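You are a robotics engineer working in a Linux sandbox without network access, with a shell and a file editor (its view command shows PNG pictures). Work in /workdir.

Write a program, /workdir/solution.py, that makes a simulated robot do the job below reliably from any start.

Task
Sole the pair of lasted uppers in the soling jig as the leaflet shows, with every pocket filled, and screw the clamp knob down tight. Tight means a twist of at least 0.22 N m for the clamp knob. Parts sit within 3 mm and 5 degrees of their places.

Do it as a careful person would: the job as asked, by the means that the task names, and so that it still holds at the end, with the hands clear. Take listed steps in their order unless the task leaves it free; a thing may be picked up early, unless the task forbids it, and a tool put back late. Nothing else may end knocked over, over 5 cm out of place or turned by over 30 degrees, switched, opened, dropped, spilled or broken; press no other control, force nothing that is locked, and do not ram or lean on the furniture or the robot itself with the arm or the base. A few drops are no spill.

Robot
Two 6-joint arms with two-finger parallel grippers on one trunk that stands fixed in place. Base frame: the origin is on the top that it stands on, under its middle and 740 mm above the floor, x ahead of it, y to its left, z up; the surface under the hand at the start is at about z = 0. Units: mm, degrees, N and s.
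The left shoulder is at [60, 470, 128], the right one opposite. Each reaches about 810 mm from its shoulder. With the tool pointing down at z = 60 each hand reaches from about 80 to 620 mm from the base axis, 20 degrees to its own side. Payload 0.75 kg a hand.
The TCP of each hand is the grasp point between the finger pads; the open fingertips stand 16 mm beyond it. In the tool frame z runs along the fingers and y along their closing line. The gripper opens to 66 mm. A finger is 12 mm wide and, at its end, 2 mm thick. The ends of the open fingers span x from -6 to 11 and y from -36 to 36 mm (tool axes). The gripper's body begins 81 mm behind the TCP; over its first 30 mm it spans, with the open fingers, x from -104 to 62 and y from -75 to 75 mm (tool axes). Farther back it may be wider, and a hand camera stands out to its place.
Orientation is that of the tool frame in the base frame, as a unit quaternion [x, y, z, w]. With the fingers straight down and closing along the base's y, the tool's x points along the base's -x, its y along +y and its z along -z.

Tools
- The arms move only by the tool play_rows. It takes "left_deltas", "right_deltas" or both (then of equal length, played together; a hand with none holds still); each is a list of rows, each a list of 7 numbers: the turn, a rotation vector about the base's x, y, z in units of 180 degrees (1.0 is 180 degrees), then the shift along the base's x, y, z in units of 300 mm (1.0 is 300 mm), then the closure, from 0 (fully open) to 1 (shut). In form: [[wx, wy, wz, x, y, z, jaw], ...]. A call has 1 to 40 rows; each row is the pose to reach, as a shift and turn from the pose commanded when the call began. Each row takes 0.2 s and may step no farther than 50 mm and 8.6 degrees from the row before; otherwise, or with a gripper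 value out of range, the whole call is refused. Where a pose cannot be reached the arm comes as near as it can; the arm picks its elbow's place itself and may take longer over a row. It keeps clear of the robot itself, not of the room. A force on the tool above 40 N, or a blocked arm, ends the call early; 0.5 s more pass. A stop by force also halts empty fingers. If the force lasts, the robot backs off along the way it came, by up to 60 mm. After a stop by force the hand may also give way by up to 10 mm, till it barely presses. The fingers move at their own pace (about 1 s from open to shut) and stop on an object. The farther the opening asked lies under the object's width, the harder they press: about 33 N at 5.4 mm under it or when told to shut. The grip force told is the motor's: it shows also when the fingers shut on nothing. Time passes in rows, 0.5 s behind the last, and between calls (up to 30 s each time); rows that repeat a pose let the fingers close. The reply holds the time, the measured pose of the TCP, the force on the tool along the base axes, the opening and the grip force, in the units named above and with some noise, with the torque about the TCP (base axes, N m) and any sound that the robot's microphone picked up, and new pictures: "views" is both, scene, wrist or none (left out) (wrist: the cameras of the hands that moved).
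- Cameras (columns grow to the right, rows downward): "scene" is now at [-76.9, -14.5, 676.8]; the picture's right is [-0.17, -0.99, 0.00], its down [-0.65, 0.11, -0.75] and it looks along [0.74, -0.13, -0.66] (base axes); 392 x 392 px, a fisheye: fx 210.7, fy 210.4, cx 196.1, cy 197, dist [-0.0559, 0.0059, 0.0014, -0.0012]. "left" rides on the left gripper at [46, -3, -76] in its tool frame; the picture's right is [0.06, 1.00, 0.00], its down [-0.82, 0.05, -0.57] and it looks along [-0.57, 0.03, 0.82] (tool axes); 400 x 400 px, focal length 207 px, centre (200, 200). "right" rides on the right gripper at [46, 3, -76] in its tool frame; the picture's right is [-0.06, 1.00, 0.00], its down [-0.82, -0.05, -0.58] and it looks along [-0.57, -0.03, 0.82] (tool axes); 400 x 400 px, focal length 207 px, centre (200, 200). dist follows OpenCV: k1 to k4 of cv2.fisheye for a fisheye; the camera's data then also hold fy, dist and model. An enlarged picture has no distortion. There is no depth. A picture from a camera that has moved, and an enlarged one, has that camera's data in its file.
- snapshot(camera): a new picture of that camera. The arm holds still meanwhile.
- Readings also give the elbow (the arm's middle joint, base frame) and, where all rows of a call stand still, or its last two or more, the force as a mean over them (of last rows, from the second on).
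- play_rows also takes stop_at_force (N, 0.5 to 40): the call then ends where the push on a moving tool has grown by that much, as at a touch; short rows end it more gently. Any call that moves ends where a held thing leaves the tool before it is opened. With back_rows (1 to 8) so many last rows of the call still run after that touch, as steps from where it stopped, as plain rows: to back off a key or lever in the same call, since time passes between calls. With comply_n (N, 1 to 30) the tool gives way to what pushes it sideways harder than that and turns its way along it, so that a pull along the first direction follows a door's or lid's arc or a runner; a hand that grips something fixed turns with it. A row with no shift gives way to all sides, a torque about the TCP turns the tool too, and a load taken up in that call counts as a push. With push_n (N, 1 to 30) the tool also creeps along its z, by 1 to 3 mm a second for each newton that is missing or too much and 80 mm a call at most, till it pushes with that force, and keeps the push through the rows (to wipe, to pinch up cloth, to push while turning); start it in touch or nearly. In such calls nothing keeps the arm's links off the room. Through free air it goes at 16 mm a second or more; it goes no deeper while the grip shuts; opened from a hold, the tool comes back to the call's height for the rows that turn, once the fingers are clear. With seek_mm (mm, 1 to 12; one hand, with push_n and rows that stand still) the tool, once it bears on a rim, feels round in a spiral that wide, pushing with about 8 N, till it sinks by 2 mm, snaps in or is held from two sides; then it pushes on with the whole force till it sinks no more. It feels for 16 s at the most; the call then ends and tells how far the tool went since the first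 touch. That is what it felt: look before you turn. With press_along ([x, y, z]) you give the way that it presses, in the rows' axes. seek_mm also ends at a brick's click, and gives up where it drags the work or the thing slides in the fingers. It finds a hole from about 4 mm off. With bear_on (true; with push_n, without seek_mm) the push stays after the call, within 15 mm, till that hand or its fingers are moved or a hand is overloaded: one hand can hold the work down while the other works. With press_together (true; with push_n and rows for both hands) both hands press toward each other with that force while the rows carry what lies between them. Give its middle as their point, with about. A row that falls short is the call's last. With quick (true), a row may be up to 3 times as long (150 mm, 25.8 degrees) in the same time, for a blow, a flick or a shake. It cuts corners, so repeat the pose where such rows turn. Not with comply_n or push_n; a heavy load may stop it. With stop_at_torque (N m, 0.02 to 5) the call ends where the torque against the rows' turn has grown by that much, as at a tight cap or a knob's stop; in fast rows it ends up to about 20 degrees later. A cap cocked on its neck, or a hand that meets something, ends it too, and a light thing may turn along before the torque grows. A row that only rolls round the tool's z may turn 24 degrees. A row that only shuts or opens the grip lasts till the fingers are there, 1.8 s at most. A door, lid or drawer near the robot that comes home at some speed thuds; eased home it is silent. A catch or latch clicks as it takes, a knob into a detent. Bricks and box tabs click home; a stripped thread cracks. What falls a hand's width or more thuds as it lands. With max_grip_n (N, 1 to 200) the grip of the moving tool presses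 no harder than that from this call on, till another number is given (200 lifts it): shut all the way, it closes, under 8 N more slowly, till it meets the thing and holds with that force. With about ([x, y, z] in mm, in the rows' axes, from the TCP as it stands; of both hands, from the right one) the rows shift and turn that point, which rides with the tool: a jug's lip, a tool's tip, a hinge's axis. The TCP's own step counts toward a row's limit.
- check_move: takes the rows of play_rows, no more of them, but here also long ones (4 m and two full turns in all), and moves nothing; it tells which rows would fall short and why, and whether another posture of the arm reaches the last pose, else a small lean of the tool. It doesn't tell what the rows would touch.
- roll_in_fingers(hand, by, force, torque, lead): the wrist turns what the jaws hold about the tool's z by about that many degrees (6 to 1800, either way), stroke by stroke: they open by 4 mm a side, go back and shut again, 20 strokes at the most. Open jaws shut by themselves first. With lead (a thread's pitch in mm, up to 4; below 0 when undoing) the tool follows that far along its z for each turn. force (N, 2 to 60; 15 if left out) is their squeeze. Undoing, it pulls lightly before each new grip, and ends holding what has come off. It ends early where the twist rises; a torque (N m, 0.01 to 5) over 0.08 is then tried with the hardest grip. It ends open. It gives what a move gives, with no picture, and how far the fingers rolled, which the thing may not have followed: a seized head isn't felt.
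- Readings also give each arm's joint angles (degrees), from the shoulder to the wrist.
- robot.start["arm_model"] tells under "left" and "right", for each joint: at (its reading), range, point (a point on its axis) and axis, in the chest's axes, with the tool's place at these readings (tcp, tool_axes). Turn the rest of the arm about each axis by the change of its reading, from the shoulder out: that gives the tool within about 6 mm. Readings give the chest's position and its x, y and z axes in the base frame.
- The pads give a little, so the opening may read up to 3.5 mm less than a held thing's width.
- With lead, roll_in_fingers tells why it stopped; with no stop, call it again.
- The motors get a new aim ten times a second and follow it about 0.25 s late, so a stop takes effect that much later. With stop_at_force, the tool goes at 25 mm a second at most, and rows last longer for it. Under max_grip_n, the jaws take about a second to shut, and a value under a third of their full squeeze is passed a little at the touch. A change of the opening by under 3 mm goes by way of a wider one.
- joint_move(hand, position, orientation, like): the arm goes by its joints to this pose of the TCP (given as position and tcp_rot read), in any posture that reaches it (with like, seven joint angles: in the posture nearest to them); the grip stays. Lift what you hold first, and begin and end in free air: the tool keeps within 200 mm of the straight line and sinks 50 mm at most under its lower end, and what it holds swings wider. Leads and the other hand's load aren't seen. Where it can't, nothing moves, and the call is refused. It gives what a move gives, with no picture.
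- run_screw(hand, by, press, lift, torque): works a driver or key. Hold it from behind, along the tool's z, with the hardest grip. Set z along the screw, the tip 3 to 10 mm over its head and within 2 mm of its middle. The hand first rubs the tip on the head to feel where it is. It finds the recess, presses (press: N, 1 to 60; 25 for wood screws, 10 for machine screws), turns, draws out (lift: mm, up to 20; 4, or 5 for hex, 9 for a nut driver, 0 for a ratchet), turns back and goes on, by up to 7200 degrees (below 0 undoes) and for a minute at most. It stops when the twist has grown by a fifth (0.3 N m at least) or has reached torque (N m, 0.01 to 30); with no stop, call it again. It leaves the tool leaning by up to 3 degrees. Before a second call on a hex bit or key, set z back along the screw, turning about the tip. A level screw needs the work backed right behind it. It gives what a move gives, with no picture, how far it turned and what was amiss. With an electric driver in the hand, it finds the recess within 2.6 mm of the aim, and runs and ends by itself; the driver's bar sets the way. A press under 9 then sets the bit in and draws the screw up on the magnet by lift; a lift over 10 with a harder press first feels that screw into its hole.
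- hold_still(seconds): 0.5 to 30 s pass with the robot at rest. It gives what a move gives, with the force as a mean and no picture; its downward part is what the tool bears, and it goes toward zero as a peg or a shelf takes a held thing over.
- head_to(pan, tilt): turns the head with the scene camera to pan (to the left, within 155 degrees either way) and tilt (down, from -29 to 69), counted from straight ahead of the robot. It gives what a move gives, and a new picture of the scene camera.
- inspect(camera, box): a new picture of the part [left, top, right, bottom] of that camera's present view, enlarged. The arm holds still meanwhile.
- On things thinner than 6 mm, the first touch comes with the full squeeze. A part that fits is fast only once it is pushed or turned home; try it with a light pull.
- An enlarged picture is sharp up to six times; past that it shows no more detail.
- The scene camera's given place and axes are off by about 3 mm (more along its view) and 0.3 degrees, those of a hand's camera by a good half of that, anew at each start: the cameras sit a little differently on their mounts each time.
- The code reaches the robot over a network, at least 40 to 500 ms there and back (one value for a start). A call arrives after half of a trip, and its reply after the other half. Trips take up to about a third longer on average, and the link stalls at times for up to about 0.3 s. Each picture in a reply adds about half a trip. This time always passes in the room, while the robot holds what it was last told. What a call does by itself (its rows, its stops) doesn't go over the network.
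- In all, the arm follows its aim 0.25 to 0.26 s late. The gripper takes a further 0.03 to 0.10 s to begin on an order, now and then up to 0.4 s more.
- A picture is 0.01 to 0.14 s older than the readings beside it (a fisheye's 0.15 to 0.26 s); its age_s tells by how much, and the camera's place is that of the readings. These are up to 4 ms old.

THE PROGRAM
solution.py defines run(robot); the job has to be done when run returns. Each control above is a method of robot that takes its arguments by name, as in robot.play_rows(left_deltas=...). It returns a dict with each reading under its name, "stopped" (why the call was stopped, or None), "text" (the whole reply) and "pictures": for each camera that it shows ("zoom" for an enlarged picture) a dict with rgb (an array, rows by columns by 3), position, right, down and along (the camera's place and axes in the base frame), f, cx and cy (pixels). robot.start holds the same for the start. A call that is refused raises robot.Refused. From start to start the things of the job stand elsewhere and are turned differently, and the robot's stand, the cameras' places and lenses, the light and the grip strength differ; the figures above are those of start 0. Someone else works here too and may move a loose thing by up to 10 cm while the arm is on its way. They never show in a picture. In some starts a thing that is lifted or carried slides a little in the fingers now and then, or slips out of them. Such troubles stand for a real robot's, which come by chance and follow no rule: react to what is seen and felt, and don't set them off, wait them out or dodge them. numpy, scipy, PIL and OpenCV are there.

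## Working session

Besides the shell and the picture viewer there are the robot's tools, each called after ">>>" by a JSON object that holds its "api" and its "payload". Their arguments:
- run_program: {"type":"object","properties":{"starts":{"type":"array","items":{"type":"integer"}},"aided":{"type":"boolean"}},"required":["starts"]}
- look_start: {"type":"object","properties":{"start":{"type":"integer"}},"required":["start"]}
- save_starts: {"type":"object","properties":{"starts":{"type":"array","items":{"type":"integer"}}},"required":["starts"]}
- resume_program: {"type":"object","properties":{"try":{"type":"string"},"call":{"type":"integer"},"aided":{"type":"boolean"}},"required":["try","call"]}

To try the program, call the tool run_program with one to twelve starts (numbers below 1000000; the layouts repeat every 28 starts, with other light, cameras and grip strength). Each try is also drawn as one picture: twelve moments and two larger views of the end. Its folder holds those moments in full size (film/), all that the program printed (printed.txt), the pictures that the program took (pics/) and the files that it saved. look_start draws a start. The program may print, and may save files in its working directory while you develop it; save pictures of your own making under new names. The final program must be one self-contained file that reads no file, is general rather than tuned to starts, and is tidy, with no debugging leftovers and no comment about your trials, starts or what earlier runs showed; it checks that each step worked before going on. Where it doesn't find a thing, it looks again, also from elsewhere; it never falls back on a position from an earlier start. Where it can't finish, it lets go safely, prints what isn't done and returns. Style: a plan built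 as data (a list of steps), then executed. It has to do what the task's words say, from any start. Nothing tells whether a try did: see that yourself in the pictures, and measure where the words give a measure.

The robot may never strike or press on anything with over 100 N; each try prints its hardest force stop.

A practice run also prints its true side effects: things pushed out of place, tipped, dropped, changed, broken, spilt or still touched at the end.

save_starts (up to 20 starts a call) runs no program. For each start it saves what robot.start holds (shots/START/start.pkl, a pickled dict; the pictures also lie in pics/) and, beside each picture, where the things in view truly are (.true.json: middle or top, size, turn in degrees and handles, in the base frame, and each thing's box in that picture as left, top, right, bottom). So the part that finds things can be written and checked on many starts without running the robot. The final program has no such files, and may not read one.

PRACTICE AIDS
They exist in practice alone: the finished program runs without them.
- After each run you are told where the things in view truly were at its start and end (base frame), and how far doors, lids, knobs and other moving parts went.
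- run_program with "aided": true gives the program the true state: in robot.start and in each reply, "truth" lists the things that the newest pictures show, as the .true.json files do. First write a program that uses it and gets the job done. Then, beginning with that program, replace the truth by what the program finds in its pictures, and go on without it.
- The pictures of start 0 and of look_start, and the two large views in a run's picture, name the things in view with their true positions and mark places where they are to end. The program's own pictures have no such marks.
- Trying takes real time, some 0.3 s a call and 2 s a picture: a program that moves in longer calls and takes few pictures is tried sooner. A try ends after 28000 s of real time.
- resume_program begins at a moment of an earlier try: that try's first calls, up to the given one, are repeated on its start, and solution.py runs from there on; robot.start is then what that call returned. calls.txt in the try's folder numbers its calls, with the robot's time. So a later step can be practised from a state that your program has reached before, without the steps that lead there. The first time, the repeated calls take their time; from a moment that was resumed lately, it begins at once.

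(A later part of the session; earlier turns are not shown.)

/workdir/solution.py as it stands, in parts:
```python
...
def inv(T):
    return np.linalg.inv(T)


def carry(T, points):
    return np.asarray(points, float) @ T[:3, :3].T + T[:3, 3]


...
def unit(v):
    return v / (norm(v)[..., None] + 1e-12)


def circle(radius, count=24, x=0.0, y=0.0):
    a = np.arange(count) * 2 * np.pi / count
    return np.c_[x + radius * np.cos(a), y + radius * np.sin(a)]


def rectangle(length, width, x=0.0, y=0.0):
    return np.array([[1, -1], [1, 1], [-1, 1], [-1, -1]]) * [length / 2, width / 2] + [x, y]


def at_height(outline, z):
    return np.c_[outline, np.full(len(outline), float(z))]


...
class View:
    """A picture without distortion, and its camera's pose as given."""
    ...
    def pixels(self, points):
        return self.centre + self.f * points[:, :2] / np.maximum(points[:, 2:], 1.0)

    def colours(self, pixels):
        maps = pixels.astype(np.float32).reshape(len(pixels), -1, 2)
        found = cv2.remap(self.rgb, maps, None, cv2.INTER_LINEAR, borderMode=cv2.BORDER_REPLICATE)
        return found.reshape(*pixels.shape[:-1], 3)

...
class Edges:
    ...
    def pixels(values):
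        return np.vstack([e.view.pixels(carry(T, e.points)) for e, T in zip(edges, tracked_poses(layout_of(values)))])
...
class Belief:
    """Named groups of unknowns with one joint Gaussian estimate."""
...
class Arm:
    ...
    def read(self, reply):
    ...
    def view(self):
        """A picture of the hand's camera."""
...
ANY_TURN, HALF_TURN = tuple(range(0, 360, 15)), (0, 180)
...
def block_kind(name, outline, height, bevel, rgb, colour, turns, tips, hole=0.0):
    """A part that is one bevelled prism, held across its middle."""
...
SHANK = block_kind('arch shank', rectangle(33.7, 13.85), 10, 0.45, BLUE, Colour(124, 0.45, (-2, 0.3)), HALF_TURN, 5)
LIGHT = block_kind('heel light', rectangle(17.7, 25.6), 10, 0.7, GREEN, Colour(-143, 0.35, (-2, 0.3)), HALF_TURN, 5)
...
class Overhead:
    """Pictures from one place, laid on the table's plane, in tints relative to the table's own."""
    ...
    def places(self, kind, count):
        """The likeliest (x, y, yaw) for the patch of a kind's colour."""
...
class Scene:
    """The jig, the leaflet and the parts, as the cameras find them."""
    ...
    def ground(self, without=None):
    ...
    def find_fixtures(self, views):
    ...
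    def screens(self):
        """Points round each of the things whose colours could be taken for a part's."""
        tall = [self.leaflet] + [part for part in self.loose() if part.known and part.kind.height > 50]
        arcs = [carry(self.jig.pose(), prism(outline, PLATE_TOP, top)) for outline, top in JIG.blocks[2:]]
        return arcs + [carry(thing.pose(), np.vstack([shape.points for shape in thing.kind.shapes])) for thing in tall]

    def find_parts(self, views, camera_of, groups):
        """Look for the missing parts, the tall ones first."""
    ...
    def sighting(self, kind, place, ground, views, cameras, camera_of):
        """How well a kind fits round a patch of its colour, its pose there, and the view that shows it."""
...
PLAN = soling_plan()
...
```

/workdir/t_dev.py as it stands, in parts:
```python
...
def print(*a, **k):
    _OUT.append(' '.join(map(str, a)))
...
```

View /workdir/m103.png

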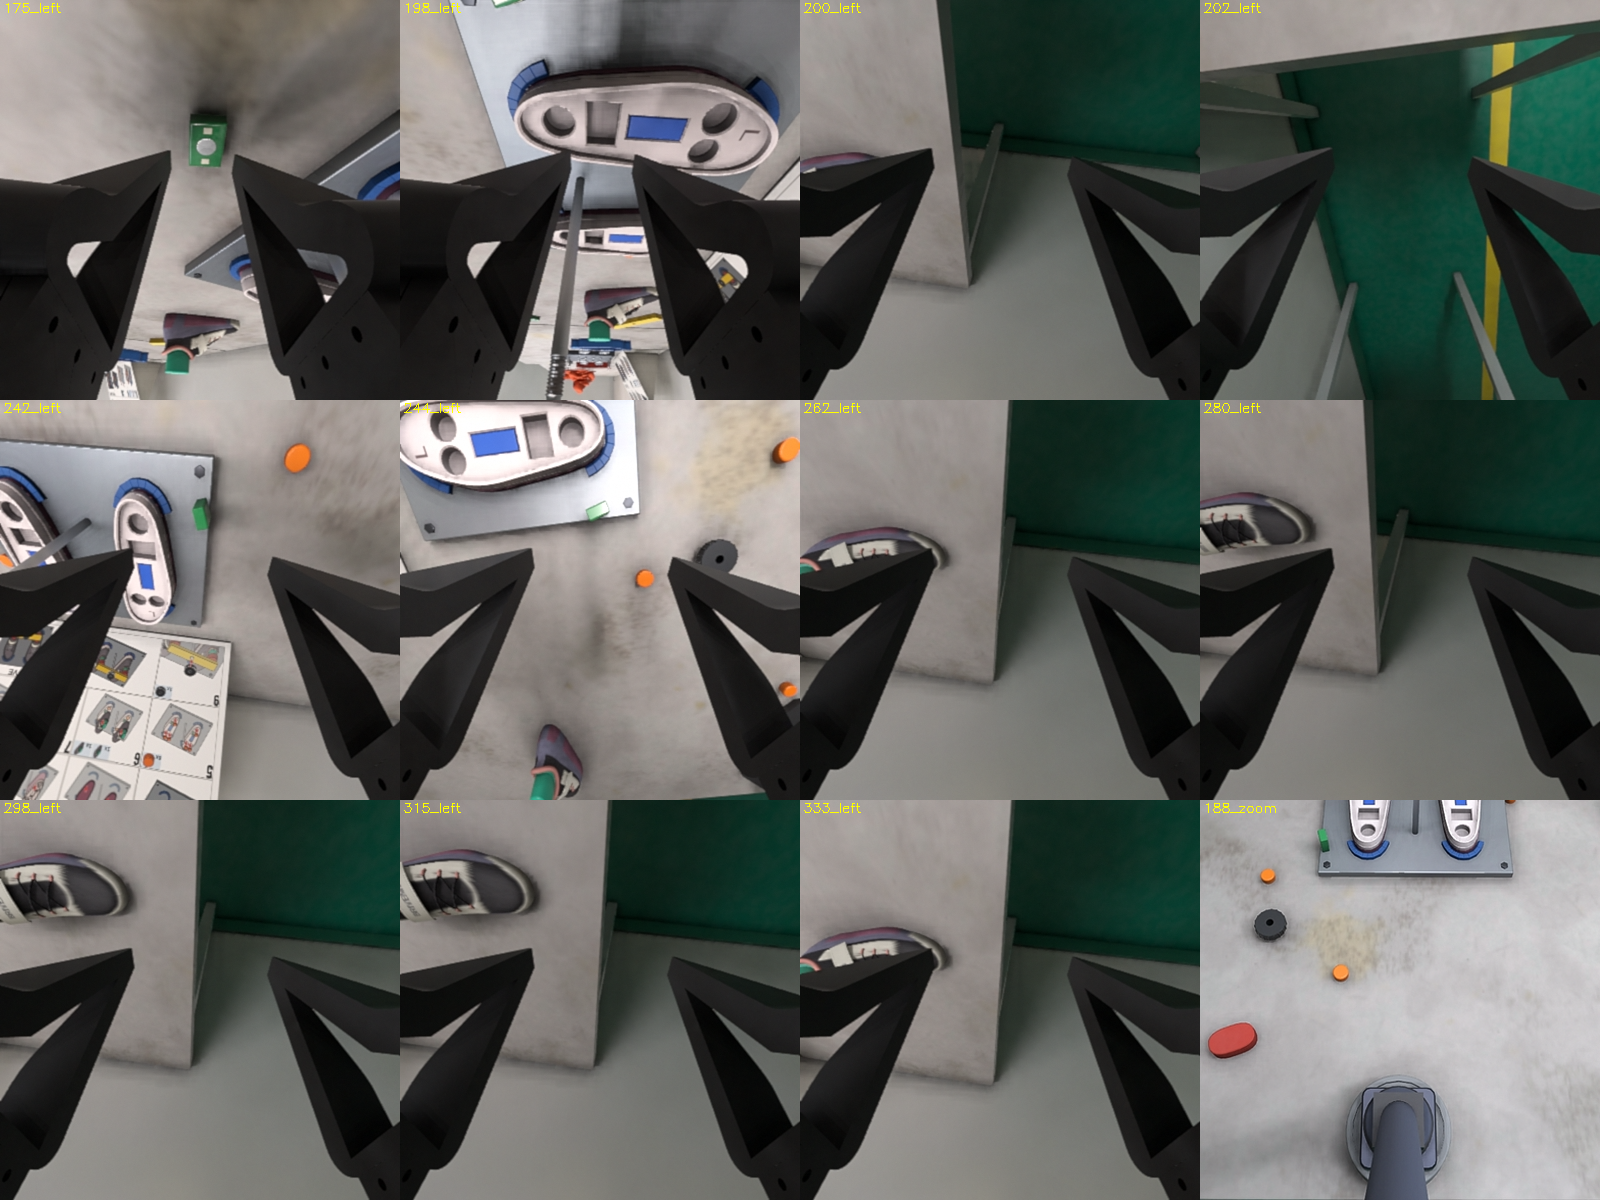

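```bash
cd /workdir && sed -n 1,66p src/d_shapes.py; sed -n 180,212p src/d_shapes.py; cat src/f_plan.py
```

```text
# ---------------------------------------------------------------- the hand, the jig and the parts

def look_of(*rgb):
    """The colour weighting that is blind to every shade of this colour, and rises toward grey."""
    colour = unit(np.array(rgb, float))
    look = 1 - colour.sum() * colour
    return tuple(look / np.abs(look).max())


def tint_of(*rgb):
    """The colour weighting that is blind to every grey, and rises away from this colour."""
    look = np.mean(rgb) - np.array(rgb, float)
    return tuple(look / np.abs(look).max())


DARK, BRIGHT = (1 / 3, 1 / 3, 1 / 3), (-1 / 3, -1 / 3, -1 / 3)
BLUE, TEAL, GREEN, MAGENTA = (50, 95, 190), (50, 185, 145), (50, 145, 70), (165, 82, 115)
YELLOW, ORANGE, RED, PINK = (215, 180, 45), (230, 125, 40), (185, 52, 42), (215, 135, 130)

FINGERTIP = np.array([[8.4, 0.0, 17.7], [-1.3, 0.0, 16.3]])
FINGER_EDGE = np.array([[14.04, 14.82, -12], [8.41, 0.48, 17.67], [-1.23, -0.07, 16.27], [-21.52, 5.53, -40]])
FINGER_BLADE = np.vstack([FINGERTIP, FINGERTIP + [0, 2, 0], [[-26, 6, -52], [-26, 26, -52], [18, 4, -37], [18, 24, -37]]])
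FINGER_ROOT = np.array([[x, y, z] for x, z in ((18, -37), (27, -43), (29, -54), (18, -80), (-26, -52), (-22, -80))
                        for y in (4.5, 27)])
FINGERS = {side: Shape(2.0).line((FINGER_EDGE * [1, side, 1])[::side], DARK, closed=False)
           .solid(np.maximum(FINGER_BLADE, [-99, 2.9, -99]) * [1, side, 1]).solid(FINGER_ROOT * [1, side, 1]) for side in (-1, 1)}
FINGER_SKIN = np.vstack([skin(FINGER_BLADE, 2.5), skin(FINGER_ROOT, 6)])
BODY_SKIN = np.vstack([skin(prism(outline, low, high), 7) for outline, low, high in (
    (rectangle(46, 152), -105, -71), (rectangle(42, 24, 43), -100, -63),
    (rectangle(84, 46, -63), -140, -90), (circle(38, 8), -235, -105))])


def hand_points(gap):
    """Points on the hand, in the tool frame."""
    finger = FINGER_SKIN + [0, gap / 2, 0]
    return np.vstack([finger, finger * [1, -1, 1], BODY_SKIN])


Grip = namedtuple('Grip', 'x y yaw width tips cost')
ROUGH = 3.4  # a grip that costs this much or more only serves to move a part about the table
Colour = namedtuple('Colour', 'hue saturation brightness relief', defaults=[0])


class Kind:
    """One sort of thing, in its own frame with z = 0 at its underside.

    shapes, sunk: what the cameras see of it, free and in its place.  blocks: (outline, height), the room that it takes.
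    grips: where the fingertips may close on it.  turns: the turns about z that leave it the same.
    colour and patch: the tint, relative to the table's, and the (outline, height) that it is found by.
    """

    def __init__(self, name, shapes, blocks, grips=(), turns=(0,), colour=None, patch=None):
        self.name, self.shapes, self.blocks, self.grips, self.turns = name, shapes, blocks, grips, turns
        self.colour, self.patch, self.sunk = colour, patch or blocks[0], shapes
        self.middle = np.r_[(self.patch[0].min(0) + self.patch[0].max(0)) / 2, 0]
        self.height = max(height for _, height in blocks)
        self.length = np.ptp(blocks[0][0], axis=0).max()
        self.round = turns == ANY_TURN
        if grips:
            self.skin, self.feet = skin(prism(blocks[0][0], 0, 3), 7), skin(prism(grown(blocks[0][0], -3), 0, 0.1), 4)


ANY_TURN, HALF_TURN = tuple(range(0, 360, 15)), (0, 180)



def block_kind(name, outline, height, bevel, rgb, colour, turns, tips, hole=0.0):
    """A part that is one bevelled prism, held across its middle."""
    body = bevelled(outline, height, bevel)
    shape = Shape(0.3).piece(body, look_of(*rgb) if rgb else DARK).solid(body)
    if rgb:
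        shape.piece(body, tint_of(*rgb), weight=0.5)
    if hole:
        shape.line(at_height(circle(hole), height - 0.5), DARK, weight=3 if turns == ANY_TURN else 1)
    length, width = np.ptp(outline, axis=0)
    grips = [Grip(0, 0, 0, width, tips, 1.5 * (width > length + 1))]
    if length > FULL_GAP:
        grips += [Grip(x, 0, 0, width, tips, ROUGH + abs(x) / 25) for x in (-50, -25, 25, 50)]
    elif turns == HALF_TURN:
        grips.append(Grip(0, 0, 90, length, tips, 0 if length < 40 else ROUGH))
    if height == POCKET_DEPTH:
        grips += [grip._replace(tips=height, cost=ROUGH + 3) for grip in grips]
    kind = Kind(name, [shape], [(outline, height)], grips, turns, colour)
    if height == POCKET_DEPTH:
        kind.sunk = [Shape().line(at_height(grown(outline, -bevel / 4), height - bevel / 2), look_of(*rgb))]
        kind.rgb, kind.face = np.array(rgb), np.vstack([at_height(outline * share, height) for share in (0.3, 0.5, 0.7)])
    return kind


JIG, LEAFLET = jig_kind(), leaflet_kind()
OUTSOLE, MIDSOLE, UPPER = ({side: make(side) for side in SIDES} for make in (outsole_kind, midsole_kind, upper_kind))
SHANK = block_kind('arch shank', rectangle(33.7, 13.85), 10, 0.45, BLUE, Colour(124, 0.45, (-2, 0.3)), HALF_TURN, 5)
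LIGHT = block_kind('heel light', rectangle(17.7, 25.6), 10, 0.7, GREEN, Colour(-143, 0.35, (-2, 0.3)), HALF_TURN, 5)
PAD = block_kind('cushion pad', circle(8.83), 10, 1.0, ORANGE, Colour(-57, 0.45, (-1.5, 0.4)), ANY_TURN, 5)
CAP = block_kind('press cap', oval(48.6, 28.3, 2.67), 18, 1.0, RED, Colour(-5, 0.5, (-2, 0.2)), HALF_TURN, 5)
BAR = block_kind('press bar', rectangle(155.5, 27.6), 12, 0.3, YELLOW, Colour(-84, 0.55, (-1.2, 0.6)), HALF_TURN, 2.5, 4.7)
KNOB = block_kind('clamp knob', circle(17.75), 18, 1.0, None, Colour(None, 0.4, (-4, -0.55)), ANY_TURN, 5, 4.3)


# ---------------------------------------------------------------- choosing grips and ways

Grasp = namedtuple('Grasp', 'tool width cost')
Choice = namedtuple('Choice', 'cost arm grasp turn tool place_turn', defaults=[None] * 5)
Rake = namedtuple('Rake', 'cost arm tool gap way')
NO_CHOICE = Choice(np.inf)
LEANS, CANTS = (0, -6, 6, -12, 12, -20, 20, -28, 28, -36, 36), (0, -8, 8, -15, 15, -22, 22)


@cache
def grasps(kind):
    """The tool poses, in a kind's own frame, that it can be held with: leaning about the closing line, or canted across it."""
    result = []
    for grip, lean, cant in product(kind.grips, LEANS, CANTS[:1] if kind.round else CANTS):
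        drop = grip.width * np.tan(np.radians(abs(cant)))
        lower_tip = min(grip.tips, kind.height - (3.7 if cant else 2.2) - drop)
        if lower_tip >= 0.5:
            R = turn('z', grip.yaw) @ DOWN @ turn('x', cant) @ turn('y', lean)
            tips = carry(R, FINGERTIP)
            tool = shift(grip.x, grip.y, lower_tip + drop / 2) @ shift(*-tips.mean(0)[:2], -tips[:, 2].min()) @ R
            result.append(Grasp(tool, grip.width, grip.cost + (lean / 15) ** 2 + (ROUGH + (cant / 10) ** 2 if cant else 0)))
    return result


def station_cost(arm, ground, points, T, rise):
    """How awkward it is for the tool to come down to T from that much higher."""
    slack = arm.slack(arm.solve(T))
    if slack < 0:
        return np.inf
    room = ground.room(carry(T, points))
    if room < 0:
        return np.inf
    slack = min(slack, arm.slack(arm.solve(shift(z=rise) @ T)))
    return 12 / (1 + room) + 20 / (4 + slack) if slack >= 0 else np.inf


def by_cost(choices):
    return sorted((choice for choice in choices if choice.cost < np.inf), key=lambda choice: choice.cost)


def stations(holds, ground, kind, T, rise=30):
    """The ways in which these holds (arm, grasp) fit a part at T."""
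    found = []
    for arm, grasp in holds:
        points = hand_points(grasp.width + 5)
        for angle in kind.turns:
            tool = T @ turn('z', angle) @ grasp.tool
            found.append(Choice(grasp.cost + station_cost(arm, ground, points, tool, rise), arm, grasp, angle, tool))
    return by_cost(found)


def pairings(picks, places):
    """The ways to pick a part up with a hold that also serves to put it down."""
    best = {(place.arm, id(place.grasp)): place for place in reversed(places)}
    pairs = ((pick, best.get((pick.arm, id(pick.grasp)), NO_CHOICE)) for pick in picks)
    return by_cost(pick._replace(cost=pick.cost + place.cost - pick.grasp.cost, place_turn=place.turn) for pick, place in pairs)


def permitted(choices):
    return (choice for choice in choices if not choice.arm.barred(choice.tool, choice.grasp.width + 12))


def holds_in(choices):
    return list({(choice.arm, id(choice.grasp)): (choice.arm, choice.grasp) for choice in choices}.values())


def free_spots(ground, kind, near):
    """Some poses near a point at which a part can lie on the table with room all round."""
    grid = sorted(((x, y) for x in range(185, 440, 30) for y in range(-420, 421, 30)
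                   if np.hypot(x - 60, abs(y) - 470) > 240), key=lambda p: norm(np.subtract(p, near)))
    yaws = [0] if kind.round else range(0, 360 // len(kind.turns), 45)
    margin = skin(prism(grown(kind.blocks[0][0], 6), 1, 3), 6)
    spots = (flat(x, y, 0, yaw) for x, y in grid for yaw in yaws)
    return list(islice((spot for spot in spots if ground.room(carry(spot, margin)) >= 11), 12 * len(yaws)))


def relay(holds, ground, part, places):
    """The best way to move a part to a free spot from which it can be put in its place: (cost, choice, spot)."""
    kind, best = part.kind, (np.inf, None, None)
    picks = list(islice(permitted(stations(holds, ground, kind, part.pose())), 4))
    if picks and places:
        for spot in free_spots(ground, kind, (200, (picks[0].arm.shoulder[1] + places[0].arm.shoulder[1]) * 0.3)):
            first = pairings(picks, stations(holds_in(picks), ground, kind, spot))
            second = pairings(stations(holds_in(places)[:4], ground, kind, spot), places)
            if first and second and first[0].cost + second[0].cost < best[0]:
                best = first[0].cost + second[0].cost, first[0], spot
    return best


def rakes(arms, ground, part):
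    """The ways to set the fingertips down behind a low part, and to draw it over the table to where a grip fits."""
    kind, found = part.kind, []
    body, gap = carry(part.pose(), kind.skin), 0.3 * kind.grips[0].width
    points = hand_points(gap)
    for bearing in range(0, 360, 12) if kind.height < 30 else ():
        way, aside = turn('z', bearing)[:3, :2].T
        moves = [shift(*far * way) for far in (0, 25, 50, 75, 100)]
        if min(ground.room(carry(move, body + [0, 0, 1])) for move in moves[1:]) < 3:
            continue
        for askew, lean, yaw in product((0, -24, 24, -48, 48, -72, 72), (20, 35, 45, 53), (0, 180, -25, 25, 155, 205)):
            R = turn('z', bearing + askew) @ turn('y', lean) @ turn('z', yaw) @ DOWN
            tool = shift(*part.middle() + [0, 0, max(2.0, kind.height - 7)] - min(carry(R, points), key=lambda point: point[2])) @ R
            fingers = carry(tool, points)
            gaps = fingers[fingers[:, 2] < kind.height, None] - body
            tool = shift(*-way * (2 + (gaps @ way)[np.abs(gaps @ aside) < 4].max())) @ tool
            for arm in arms:
                if station_cost(arm, ground, points, tool, 30) < np.inf:
                    cost = max(station_cost(arm, ground, points, move @ tool, 30) for move in moves)
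                    found.append(Rake(cost + (lean + abs(askew) + abs(wrap(yaw, 180))) / 20, arm, tool, gap, 100 * way))
    holds = list(product(arms, grasps(kind)))
    return (rake for rake in by_cost(found)
            if not rake.arm.barred(rake.tool, gap) and stations(holds, ground, kind, shift(*0.7 * rake.way) @ part.pose()))


def raised(arm, T, height, pull=0.0):
    """The joints for the tool at least this high above T, drawn toward the shoulder as far as it takes."""
    toward = np.r_[unit(arm.shoulder[:2] - T[:2, 3]), 0]
    for extra in range(0, 200, 10):
        joints = arm.solve(shift(*(toward * (pull + extra))) @ shift(z=max(0.0, height - T[2, 3])) @ T)
        if arm.slack(joints) >= -2:
            return joints
    return None


def between(arm, a, b):
    """Evenly spaced joints from a (left out) to b."""
    tools = [arm.forward(a + (b - a) * share) for share in np.linspace(0, 1, 7)]
    steps = np.array([untwist(inv(one) @ other) for one, other in zip(tools, tools[1:])])
    count = int(6 * max(norm(steps[:, :3]).max() / 38, norm(steps[:, 3:]).max() / 7)) + 1
    return [a + (b - a) * (k + 1) / count for k in range(count)]


def route(arm, ground, points, goal):
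    """The lowest way to these joints on which the points (tool frame) keep clear of everything."""
    start, end = arm.pose(), arm.pose(joints=goal)
    ends = [carry(T, points[::40]) for T in (start, end)]
    best, lowest = (-np.inf, None), min(start[2, 3], end[2, 3])
    ways = [(height, pull) for height in (0, 90, 120, 150, 180, 215, 250, 300) for pull in (0, 70, 150) if not 0 < height < lowest]
    for height, pull in sorted(ways, key=lambda way: way[0] + way[1]):
        corners = [arm.joints, raised(arm, start, height, pull), raised(arm, end, height, pull), goal]
        if any(corner is None for corner in corners):
            continue
        path = [joints for a, b in zip(corners, corners[1:]) if norm(a - b) > 0.3 for joints in between(arm, a, b) + [b]] or [goal]
        spare = 0.0
        for a, b in zip([arm.joints] + path, path):
            for share in (0.33, 0.67, 1.0):
                T = arm.pose(joints=a + (b - a) * share)
                away = min(norm(carry(T, points[::40]) - there).max() for there in ends)
                need = np.clip((away - 12) / 4, 0, 15)
                if need:
                    spare = min(spare, ground.room(carry(shift(z=-need) @ T, points)) - min(need, 11))
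            if spare <= best[0]:
                break
        if spare > -1:
            return path
        best = max(best, (spare, path), key=lambda entry: entry[0])
    if best[0] < -7:
        raise Trouble('there is no clear way')
    return best[1]
```

```bash
cd /workdir && sed -n 45,149p src/e_scene.py; grep -n "class View" -A42 src/b_fit.py; grep -n "def levelled" -A10 src/*.py; grep -n "def bevelled" -A8 src/*.py; cat runs/054_start103/pics/188_zoom.json; cat m_sur2.py | head -40
```

```text
class Ground:
    """The height of everything on the table, and the same widened by several margins."""

    CORNER, SIZE = np.array([-200, -850]), np.array([1100, 1700])
    MARGINS = (0, 1, 2, 3, 4, 6, 8, 11, 15)

    def __init__(self, blocks):
        level = np.zeros(self.SIZE, np.uint8)
        for outline, height in sorted(blocks, key=lambda block: block[1]):
            corners = np.round((outline - self.CORNER)[:, ::-1] * 8).astype(np.int32)
            cv2.fillPoly(level, [corners], int(np.clip(height, 0, 255)), shift=3)
        levels = [level]
        for step in np.diff(self.MARGINS):
            shape = cv2.MORPH_RECT if len(levels) == 2 else cv2.MORPH_ELLIPSE
            levels.append(cv2.dilate(levels[-1], cv2.getStructuringElement(shape, (2 * step + 1,) * 2)))
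        self.levels = np.dstack(levels)

    def under(self, points):
        i, j = np.clip(np.round(points[:, :2] - self.CORNER).astype(int), 0, self.SIZE - 1).T
        return self.levels[i, j]

    def room(self, points):
        """The widest margin that all these points keep; -1 if one of them strikes something."""
        clear = np.all(self.under(points) <= np.minimum(points[:, 2:], 254), 0).sum()
        return self.MARGINS[clear - 1] if clear else -1

    def resting(self, kind, T):
        """How a kind comes to lie if it is let down over the flat pose T."""
        heights = self.under(carry(T, kind.feet))[:, 0].astype(float)
        if not heights.any():
            return T
        plane = np.c_[kind.feet[:, :2], np.ones(len(heights))]
        ahead, aside, height = linprog([0, 0, 1], -plane, -heights, bounds=[(-0.5, 0.5), (-0.5, 0.5), (0, None)]).x
        return T @ twist([0, 0, height, *np.degrees(np.arctan([aside, -ahead])), 0])

    def landing(self, kind, eye, x, y, yaw):
        """The lowest resting pose of a kind whose patch shows, from the eye, as if it lay on the table at x, y."""
        for lift in (*range(0, 40, 4), *range(40, 160, 12)):
            xy = eye[:2] + ([x, y] - eye[:2]) * (1 - lift / (eye[2] - kind.patch[1]))
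            T = self.resting(kind, flat(*xy, 0, yaw) @ shift(*-kind.middle))
            if carry(T, kind.middle)[2] <= lift + 2:
                break
        return T


class Overhead:
    """Pictures from one place, laid on the table's plane, in tints relative to the table's own."""

    STEP, CORNER, SIZE = 2.0, np.array([-60, -680]), (440, 680)

    def __init__(self, views, cameras, screens):
        self.eye = cameras[0][:3, 3]
        points = at_height(self.CORNER + self.STEP * np.indices(self.SIZE).reshape(2, -1).T, 0)
        rgb, inside = np.zeros((*self.SIZE, 3), np.float32), np.zeros(self.SIZE)
        for view, camera in zip(views, cameras):
            seen = carry(inv(camera), points)
            pixels = view.pixels(seen).reshape(*self.SIZE, 2)
            depth = np.minimum(pixels, view.size - 1 - pixels).min(2) * (seen[:, 2] > 20).reshape(self.SIZE)
            better = depth > inside
            rgb[better], inside[better] = view.colours(pixels)[better], depth[better]
        valid = (inside > 0).astype(np.uint8)
        for points in screens:
            cv2.fillConvexPoly(valid, cv2.convexHull(self.cells(points)[:, ::-1].astype(np.int32)), 0)
        table = np.median(rgb[valid > 0], 0)
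        tint = np.log((np.where(valid[..., None], rgb, table) + 8) / (table + 8))
        red, blue = tint[..., 0] - tint[..., 1], tint[..., 2] - tint[..., 1]
        self.hue, self.saturation = np.degrees(np.arctan2(blue, red)), np.hypot(red, blue)
        level = tint.mean(2)
        around = cv2.medianBlur(np.clip(128 + 100 * level, 0, 255).astype(np.uint8), 61) / 100 - 1.28
        self.brightness = level - np.clip(around, -0.3, 0.3)
        slope = np.hypot(*np.gradient(cv2.GaussianBlur(level, (0, 0), 0.8)))
        self.relief = cv2.erode(cv2.dilate(slope, np.ones((7, 7))), np.ones((13, 13)))

    def cells(self, points):
        """Where points in the room show in the grid."""
        below = self.eye[:2] + (points[:, :2] - self.eye[:2]) * self.eye[2] / np.maximum(self.eye[2] - points[:, 2:], 20)
        return (below - self.CORNER) / self.STEP

    def places(self, kind, count):
        """The likeliest (x, y, yaw) for the patch of a kind's colour."""
        colour, (outline, height) = kind.colour, kind.patch
        mask = (self.brightness > colour.brightness[0]) & (self.brightness < colour.brightness[1]) & (self.relief >= colour.relief)
        if colour.hue is None:
            mask &= self.saturation < colour.saturation
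        else:
            mask &= (self.saturation > colour.saturation) & (np.abs(wrap(self.hue - colour.hue)) < 20)
        nearer = 1 - height / self.eye[2]
        outline = (outline - kind.middle[:2]) / nearer / self.STEP
        half = int(norm(outline).max()) + 9
        yaws = [0] if kind.round else range(0, 180, 12)
        answers = []
        for yaw in yaws:
            inner = np.zeros((2 * half + 1,) * 2, np.float32)
            cv2.fillPoly(inner, [np.round(outline @ turn('z', -yaw)[:2, :2] + half)[:, ::-1].astype(np.int32)], 1)
            ring = cv2.dilate(inner, np.ones((15, 15))) - cv2.dilate(inner, np.ones((7, 7)))
            answers.append(cv2.filter2D(mask.astype(np.float32), -1, inner / inner.sum() - ring / ring.sum()))
        best, which = np.max(answers, 0), np.argmax(answers, 0)
        found = []
        while len(found) < count and best.max() > 0.12:
            i, j = np.unravel_index(best.argmax(), best.shape)
            xy = self.eye[:2] + (self.CORNER + self.STEP * np.array([i, j]) - self.eye[:2]) * nearer
            if abs(xy[1]) < np.interp(xy[0], [0, 60, 150, 220], [380, 380, 540, 640]) and xy[0] > -35 and norm(xy) > 55:
                found.append((*xy, yaws[which[i, j]]))
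            cv2.circle(best, (int(j), int(i)), int(0.8 * (half - 9)) + 5, 0, -1)
        return found
38:class View:
39-    """A picture without distortion, and its camera's pose as given."""
40-
41-    def __init__(self, picture):
42-        self.rgb = picture['rgb'].astype(np.float32)
43-        self.f = float(picture['f'])
44-        self.centre = np.array([picture['cx'], picture['cy']], float) - 0.5
45-        axes = np.array([picture['right'], picture['down'], picture['along']]).T
46-        self.given = pose(picture['position'], Rotation.from_matrix(axes).as_matrix())
47-        self.size = np.array(self.rgb.shape[1::-1])
48-
49-    def pixels(self, points):
50-        return self.centre + self.f * points[:, :2] / np.maximum(points[:, 2:], 1.0)
51-
52-    def colours(self, pixels):
53-        maps = pixels.astype(np.float32).reshape(len(pixels), -1, 2)
54-        found = cv2.remap(self.rgb, maps, None, cv2.INTER_LINEAR, borderMode=cv2.BORDER_REPLICATE)
55-        return found.reshape(*pixels.shape[:-1], 3)
56-
57-    def tint(self, points, rgb):
58-        """How strongly most of these points (camera frame) show a colour, as against grey."""
59-        colours = self.colours(self.pixels(points))
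60-        return np.median(colours @ unit(rgb - np.mean(rgb)) / (colours.mean(1) + 10))
61-
62-
63-def hidden(points, shape, T, margin):
64-    """Which points (camera frame) lie behind the solids of a shape at T."""
65-    back = inv(T)
66-    eye, ends = back[:3, 3], carry(back, points)
67-    result = np.zeros(len(points), bool)
68-    for planes in shape.solids:
69-        start = planes[:, :3] @ eye + planes[:, 3] - margin
70-        rate = (ends - eye) @ planes[:, :3].T
71-        meet = -start / np.where(np.abs(rate) < 1e-9, 1e-9, rate)
72-        enter = np.where(rate < 0, meet, 0).max(1)
73-        leave = np.where(rate >= 0, meet, 1).min(1)
74-        result |= np.maximum(enter, 0) < np.minimum(leave, 1)
75-    return result
76-
77-
78-class Edges:
79-    """Sample points on the edges that a shape at T (camera frame) shows in a view."""
80-
src/a_geo.py:67:def levelled(T):
src/a_geo.py-68-    return flat(*T[:2, 3], 0, yaw_of(T))
src/a_geo.py-69-
src/a_geo.py-70-
src/a_geo.py-71-def tilt_of(T):
src/a_geo.py-72-    return np.degrees(np.arccos(np.clip(T[2, 2], -1, 1)))
src/a_geo.py-73-
src/a_geo.py-74-
src/a_geo.py-75-def wrap(degrees, period=360.0):
src/a_geo.py-76-    return (degrees + period / 2) % period - period / 2
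src/a_geo.py-77-
src/a_geo.py:128:def bevelled(outline, height, bevel):
src/a_geo.py-129-    return np.vstack([prism(outline, bevel, height - bevel), prism(grown(outline, -bevel), 0, height)])
src/a_geo.py-130-
src/a_geo.py-131-
src/a_geo.py-132-def skin(corners, spacing):
src/a_geo.py-133-    """Points all over the convex hull of these corners."""
src/a_geo.py-134-    points = []
src/a_geo.py-135-    for a, b, c in corners[ConvexHull(corners, qhull_options='QJ').simplices]:
src/a_geo.py-136-        n = int(max(norm(b - a), norm(c - a), norm(c - b)) / spacing) + 1
{"position": [-89.9, 0.1, 655.2], "right": [0.001, -1.0, 0.0], "down": [-0.838, -0.0008, -0.5457], "along": [0.5457, 0.0005, -0.838], "f": 579.6, "cx": 197.9, "cy": 52.4, "age_s": 0.169}exec(open('m_sur.py').read().split("if __name__")[0])
ims=[]
for s in(3,10,11,13,14):
    d=pickle.load(open(f'runs/012_start{s}/log.pkl','rb')); V=[View(p) for p in d['pics']]
    sc=Scene(None,Belief(),KINDS); sc.find_fixtures(V); C=[sc.head_camera(v,sc.belief) for v in V]
    ov=Overhead(V,C,[carry(sc.leaflet.pose(),LEAFLET.shapes[0].points)])
    for x,y,yaw in ov.places(LIGHT,4):
        m,T,v=sc.sighting(LIGHT,x,y,yaw,V,C,sc.head_camera)
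        T,fit=sc.match(LIGHT,[v],sc.head_camera,T,[8,8,12])
        im=drawfit(fit,v,5); u=((v.pixels(carry(inv(v.given)@T,[[0,0,5]]))[0])*5).astype(int); im=np.pad(im,((130,130),(130,130),(0,0)))[u[1]:u[1]+260,u[0]:u[0]+260].copy()
        cv2.putText(im,f'{s} {m:.2f} {x:.0f} {y:.0f} {yaw} {yaw_of(T):.0f}',(3,14),0,.45,(0,255,255)); ims.append(im)
sheet(ims,5)
```

```bash
cd /workdir && cat > m_edge.py <<'EOF'
import json,glob,sys,time
exec(open('solution.py').read())
def load(f):
    d=json.load(open(f[:-3]+'json')); d['rgb']=cv2.imread(f)[...,::-1].copy(); return View(d)
EDGE={k:block_kind(k.name+' on edge',rectangle(10,k.length),np.ptp(k.blocks[0][0],axis=0).min(),0.6,tuple(k.rgb),k.colour,HALF_TURN,5) for k in (LIGHT,SHANK)}
def surveys(run):
    z=sorted(glob.glob(run+'/pics/*_zoom.png'),key=lambda f:int(f.split('/')[-1].split('_')[0])); return [z[i:i+6] for i in range(0,len(z),6)]
def ring(kind,T,view,cam):
    pts=carry(inv(cam)@T,at_height(circle(kind.length/2+12,24),0)); c=view.colours(view.pixels(pts))
    return np.mean(c@unit(kind.rgb-kind.rgb.mean())/(c.mean(1)+10)>0.3)
def one(a):
    run,n=a; S=surveys(run); out=[]
    sc=Scene(None,Belief(),[s.kind for s in PLAN if s.kind]); sc.find_fixtures([load(f) for f in S[0]])
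    V=[load(f) for f in S[n]]; C=[v.given for v in V]
    keep=sc.parts; sc.parts=[p for p in keep if p.kind.height>50]; sc.find_parts(V,sc.head_camera,[]); sc.parts=keep
    ov,g=Overhead(V,C,sc.screens()),sc.ground()
    for k in (LIGHT,SHANK):
        for pl in ov.places(k,4):
            m,T,v=sc.sighting(k,pl,g,V,C,sc.head_camera); m2,T2,_=sc.sighting(EDGE[k],pl,g,V,C,sc.head_camera)
            out.append(f'{k.name[-5:]}({T[0,3]:.0f},{T[1,3]:.0f}) {m:.2f}/{m2:.2f} r{ring(k,T,v,v.given):.2f}')
    return f'{run[5:]} {n}: '+' | '.join(out)
if __name__=='__main__':
    from multiprocessing import Pool
    jobs=[('runs/054_start103',n) for n in (0,1,2,3)]+[(r,0) for r in sorted(glob.glob('runs/054_*'))[3:11]]
    for l in Pool(2).map(one,jobs): print(l)
EOF
time OMP_NUM_THREADS=1 timeout 100 python m_edge.py; python - <<'EOF'
import cv2,numpy as np
P='/workdir/runs/054_start103/pics/'
o=[]
for f,(x,y) in (('175_left',(207,140)),('242_left',(201,113)),('244_left',(197,110)),('188_zoom',(123,40))):
    im=cv2.imread(P+f+'.png'); o.append(cv2.resize(im[y-35:y+35,x-35:x+35],None,fx=5,fy=5,interpolation=cv2.INTER_CUBIC))
cv2.imwrite('/workdir/m103b.png',np.hstack(o))
EOF
```

```text
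054_start103 0: light(232,2) 0.87/0.61 r0.00 | light(233,-523) 0.81/0.56 r0.00 | light(233,-523) 0.81/0.56 r0.00 | light(232,2) 0.87/0.61 r0.00 | shank(337,469) 0.99/0.49 r0.00 | shank(361,-153) 0.84/0.44 r0.00 | shank(337,469) 0.99/0.47 r0.00 | shank(361,-153) 0.84/0.54 r0.00
054_start103 1: light(233,-523) 0.82/0.54 r0.00 | light(347,107) 0.47/0.94 r0.00 | light(347,107) 0.47/0.94 r0.00 | light(349,100) 0.43/0.48 r0.00 | shank(425,46) 0.72/0.39 r0.00 | shank(424,-79) 0.74/0.43 r0.00 | shank(425,46) 0.72/0.44 r0.00 | shank(389,42) 0.54/0.52 r0.08
054_start103 2: light(233,-523) 0.87/0.58 r0.00 | light(338,108) 0.37/0.93 r0.04 | light(343,105) 0.49/0.93 r0.04 | light(349,99) 0.43/0.44 r0.00 | shank(426,45) 0.70/0.40 r0.00 | shank(425,-80) 0.75/0.44 r0.00 | shank(420,45) 0.70/0.42 r0.00 | shank(419,-80) 0.75/0.43 r0.00
054_start103 3: light(233,-523) 0.81/0.58 r0.00 | light(343,106) 0.46/0.94 r0.04 | light(343,106) 0.46/0.94 r0.04 | light(350,99) 0.45/0.43 r0.00 | shank(425,45) 0.69/0.41 r0.00 | shank(419,-80) 0.76/0.44 r0.00 | shank(425,45) 0.69/0.43 r0.00 | shank(389,42) 0.51/0.60 r0.08
054_start112 0: light(446,206) 1.00/0.95 r0.00 | light(234,-206) 0.88/0.65 r0.00 | light(442,209) 0.53/0.96 r0.00 | light(234,-206) 0.88/0.65 r0.00 | shank(271,-473) 0.91/0.83 r0.00 | shank(294,432) 0.91/0.81 r0.00 | shank(271,-473) 0.93/0.83 r0.00 | shank(294,432) 0.91/0.81 r0.00
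054_start113 0: light(200,314) 0.88/0.57 r0.00 | light(150,-379) 0.83/0.51 r0.00 | light(200,314) 0.88/0.60 r0.00 | light(150,-379) 0.83/0.49 r0.00 | shank(329,326) 0.97/0.70 r0.00 | shank(687,-300) 0.50/0.57 r0.04 | shank(329,326) 0.98/0.69 r0.00 | shank(329,325) 0.96/0.75 r0.00
054_start114 0: light(484,-371) 0.86/0.66 r0.00 | light(193,337) 0.92/0.49 r0.00 | light(195,332) 0.40/0.53 r0.00 | light(484,-371) 0.86/0.64 r0.00 | shank(313,308) 0.95/0.93 r0.00 | shank(308,-248) 0.90/0.69 r0.00 | shank(308,-248) 0.90/0.69 r0.00 | shank(308,-248) 0.92/0.59 r0.00
054_start115 0: light(281,-446) 0.83/0.53 r0.00 | light(272,133) 0.85/0.61 r0.00 | light(281,-446) 0.83/0.52 r0.00 | light(281,-446) 0.83/0.54 r0.00 | shank(494,-273) 0.95/0.90 r0.00 | shank(249,18) 0.87/0.69 r0.00 | shank(249,18) 0.87/0.69 r0.00 | shank(494,-273) 0.95/0.90 r0.00
054_start116 0: light(214,422) 0.92/0.56 r0.00 | light(119,-7) 0.88/0.67 r0.00 | light(119,-7) 0.89/0.67 r0.00 | light(214,422) 0.92/0.56 r0.00 | shank(557,-299) 0.98/0.94 r0.00 | shank(269,400) 0.94/0.61 r0.00 | shank(269,400) 0.94/0.61 r0.00 | shank(269,400) 0.94/0.62 r0.00
054_start117 0: light(265,138) 0.90/0.51 r0.00 | light(178,-344) 0.89/0.53 r0.00 | light(178,-344) 0.89/0.55 r0.00 | light(265,138) 0.90/0.46 r0.00 | shank(434,-354) 0.95/0.81 r0.00 | shank(351,400) 0.95/0.81 r0.00 | shank(434,-354) 0.95/0.82 r0.00 | shank(351,400) 0.95/0.83 r0.00
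054_start118 0: light(361,277) 0.97/0.83 r0.00 | light(227,-455) 0.87/0.57 r0.00 | light(227,-455) 0.87/0.51 r0.00 | light(227,-455) 0.87/0.47 r0.00 | shank(420,486) 0.96/0.89 r0.00 | shank(166,-335) 0.87/0.77 r0.00 | shank(420,485) 0.96/0.89 r0.00 | shank(166,-335) 0.87/0.78 r0.00
054_start119 0: light(337,518) 0.94/0.75 r0.00 | light(369,-387) 0.84/0.43 r0.00 | light(369,-387) 0.84/0.46 r0.00 | light(337,518) 0.94/0.75 r0.00 | shank(504,-390) 0.92/0.74 r0.00 | shank(135,186) 0.87/0.70 r0.00 | shank(504,-390) 0.92/0.76 r0.00 | shank(504,-390) 0.92/0.75 r0.00
real	0m59.254s
user	1m53.207s
sys	0m1.830s
```

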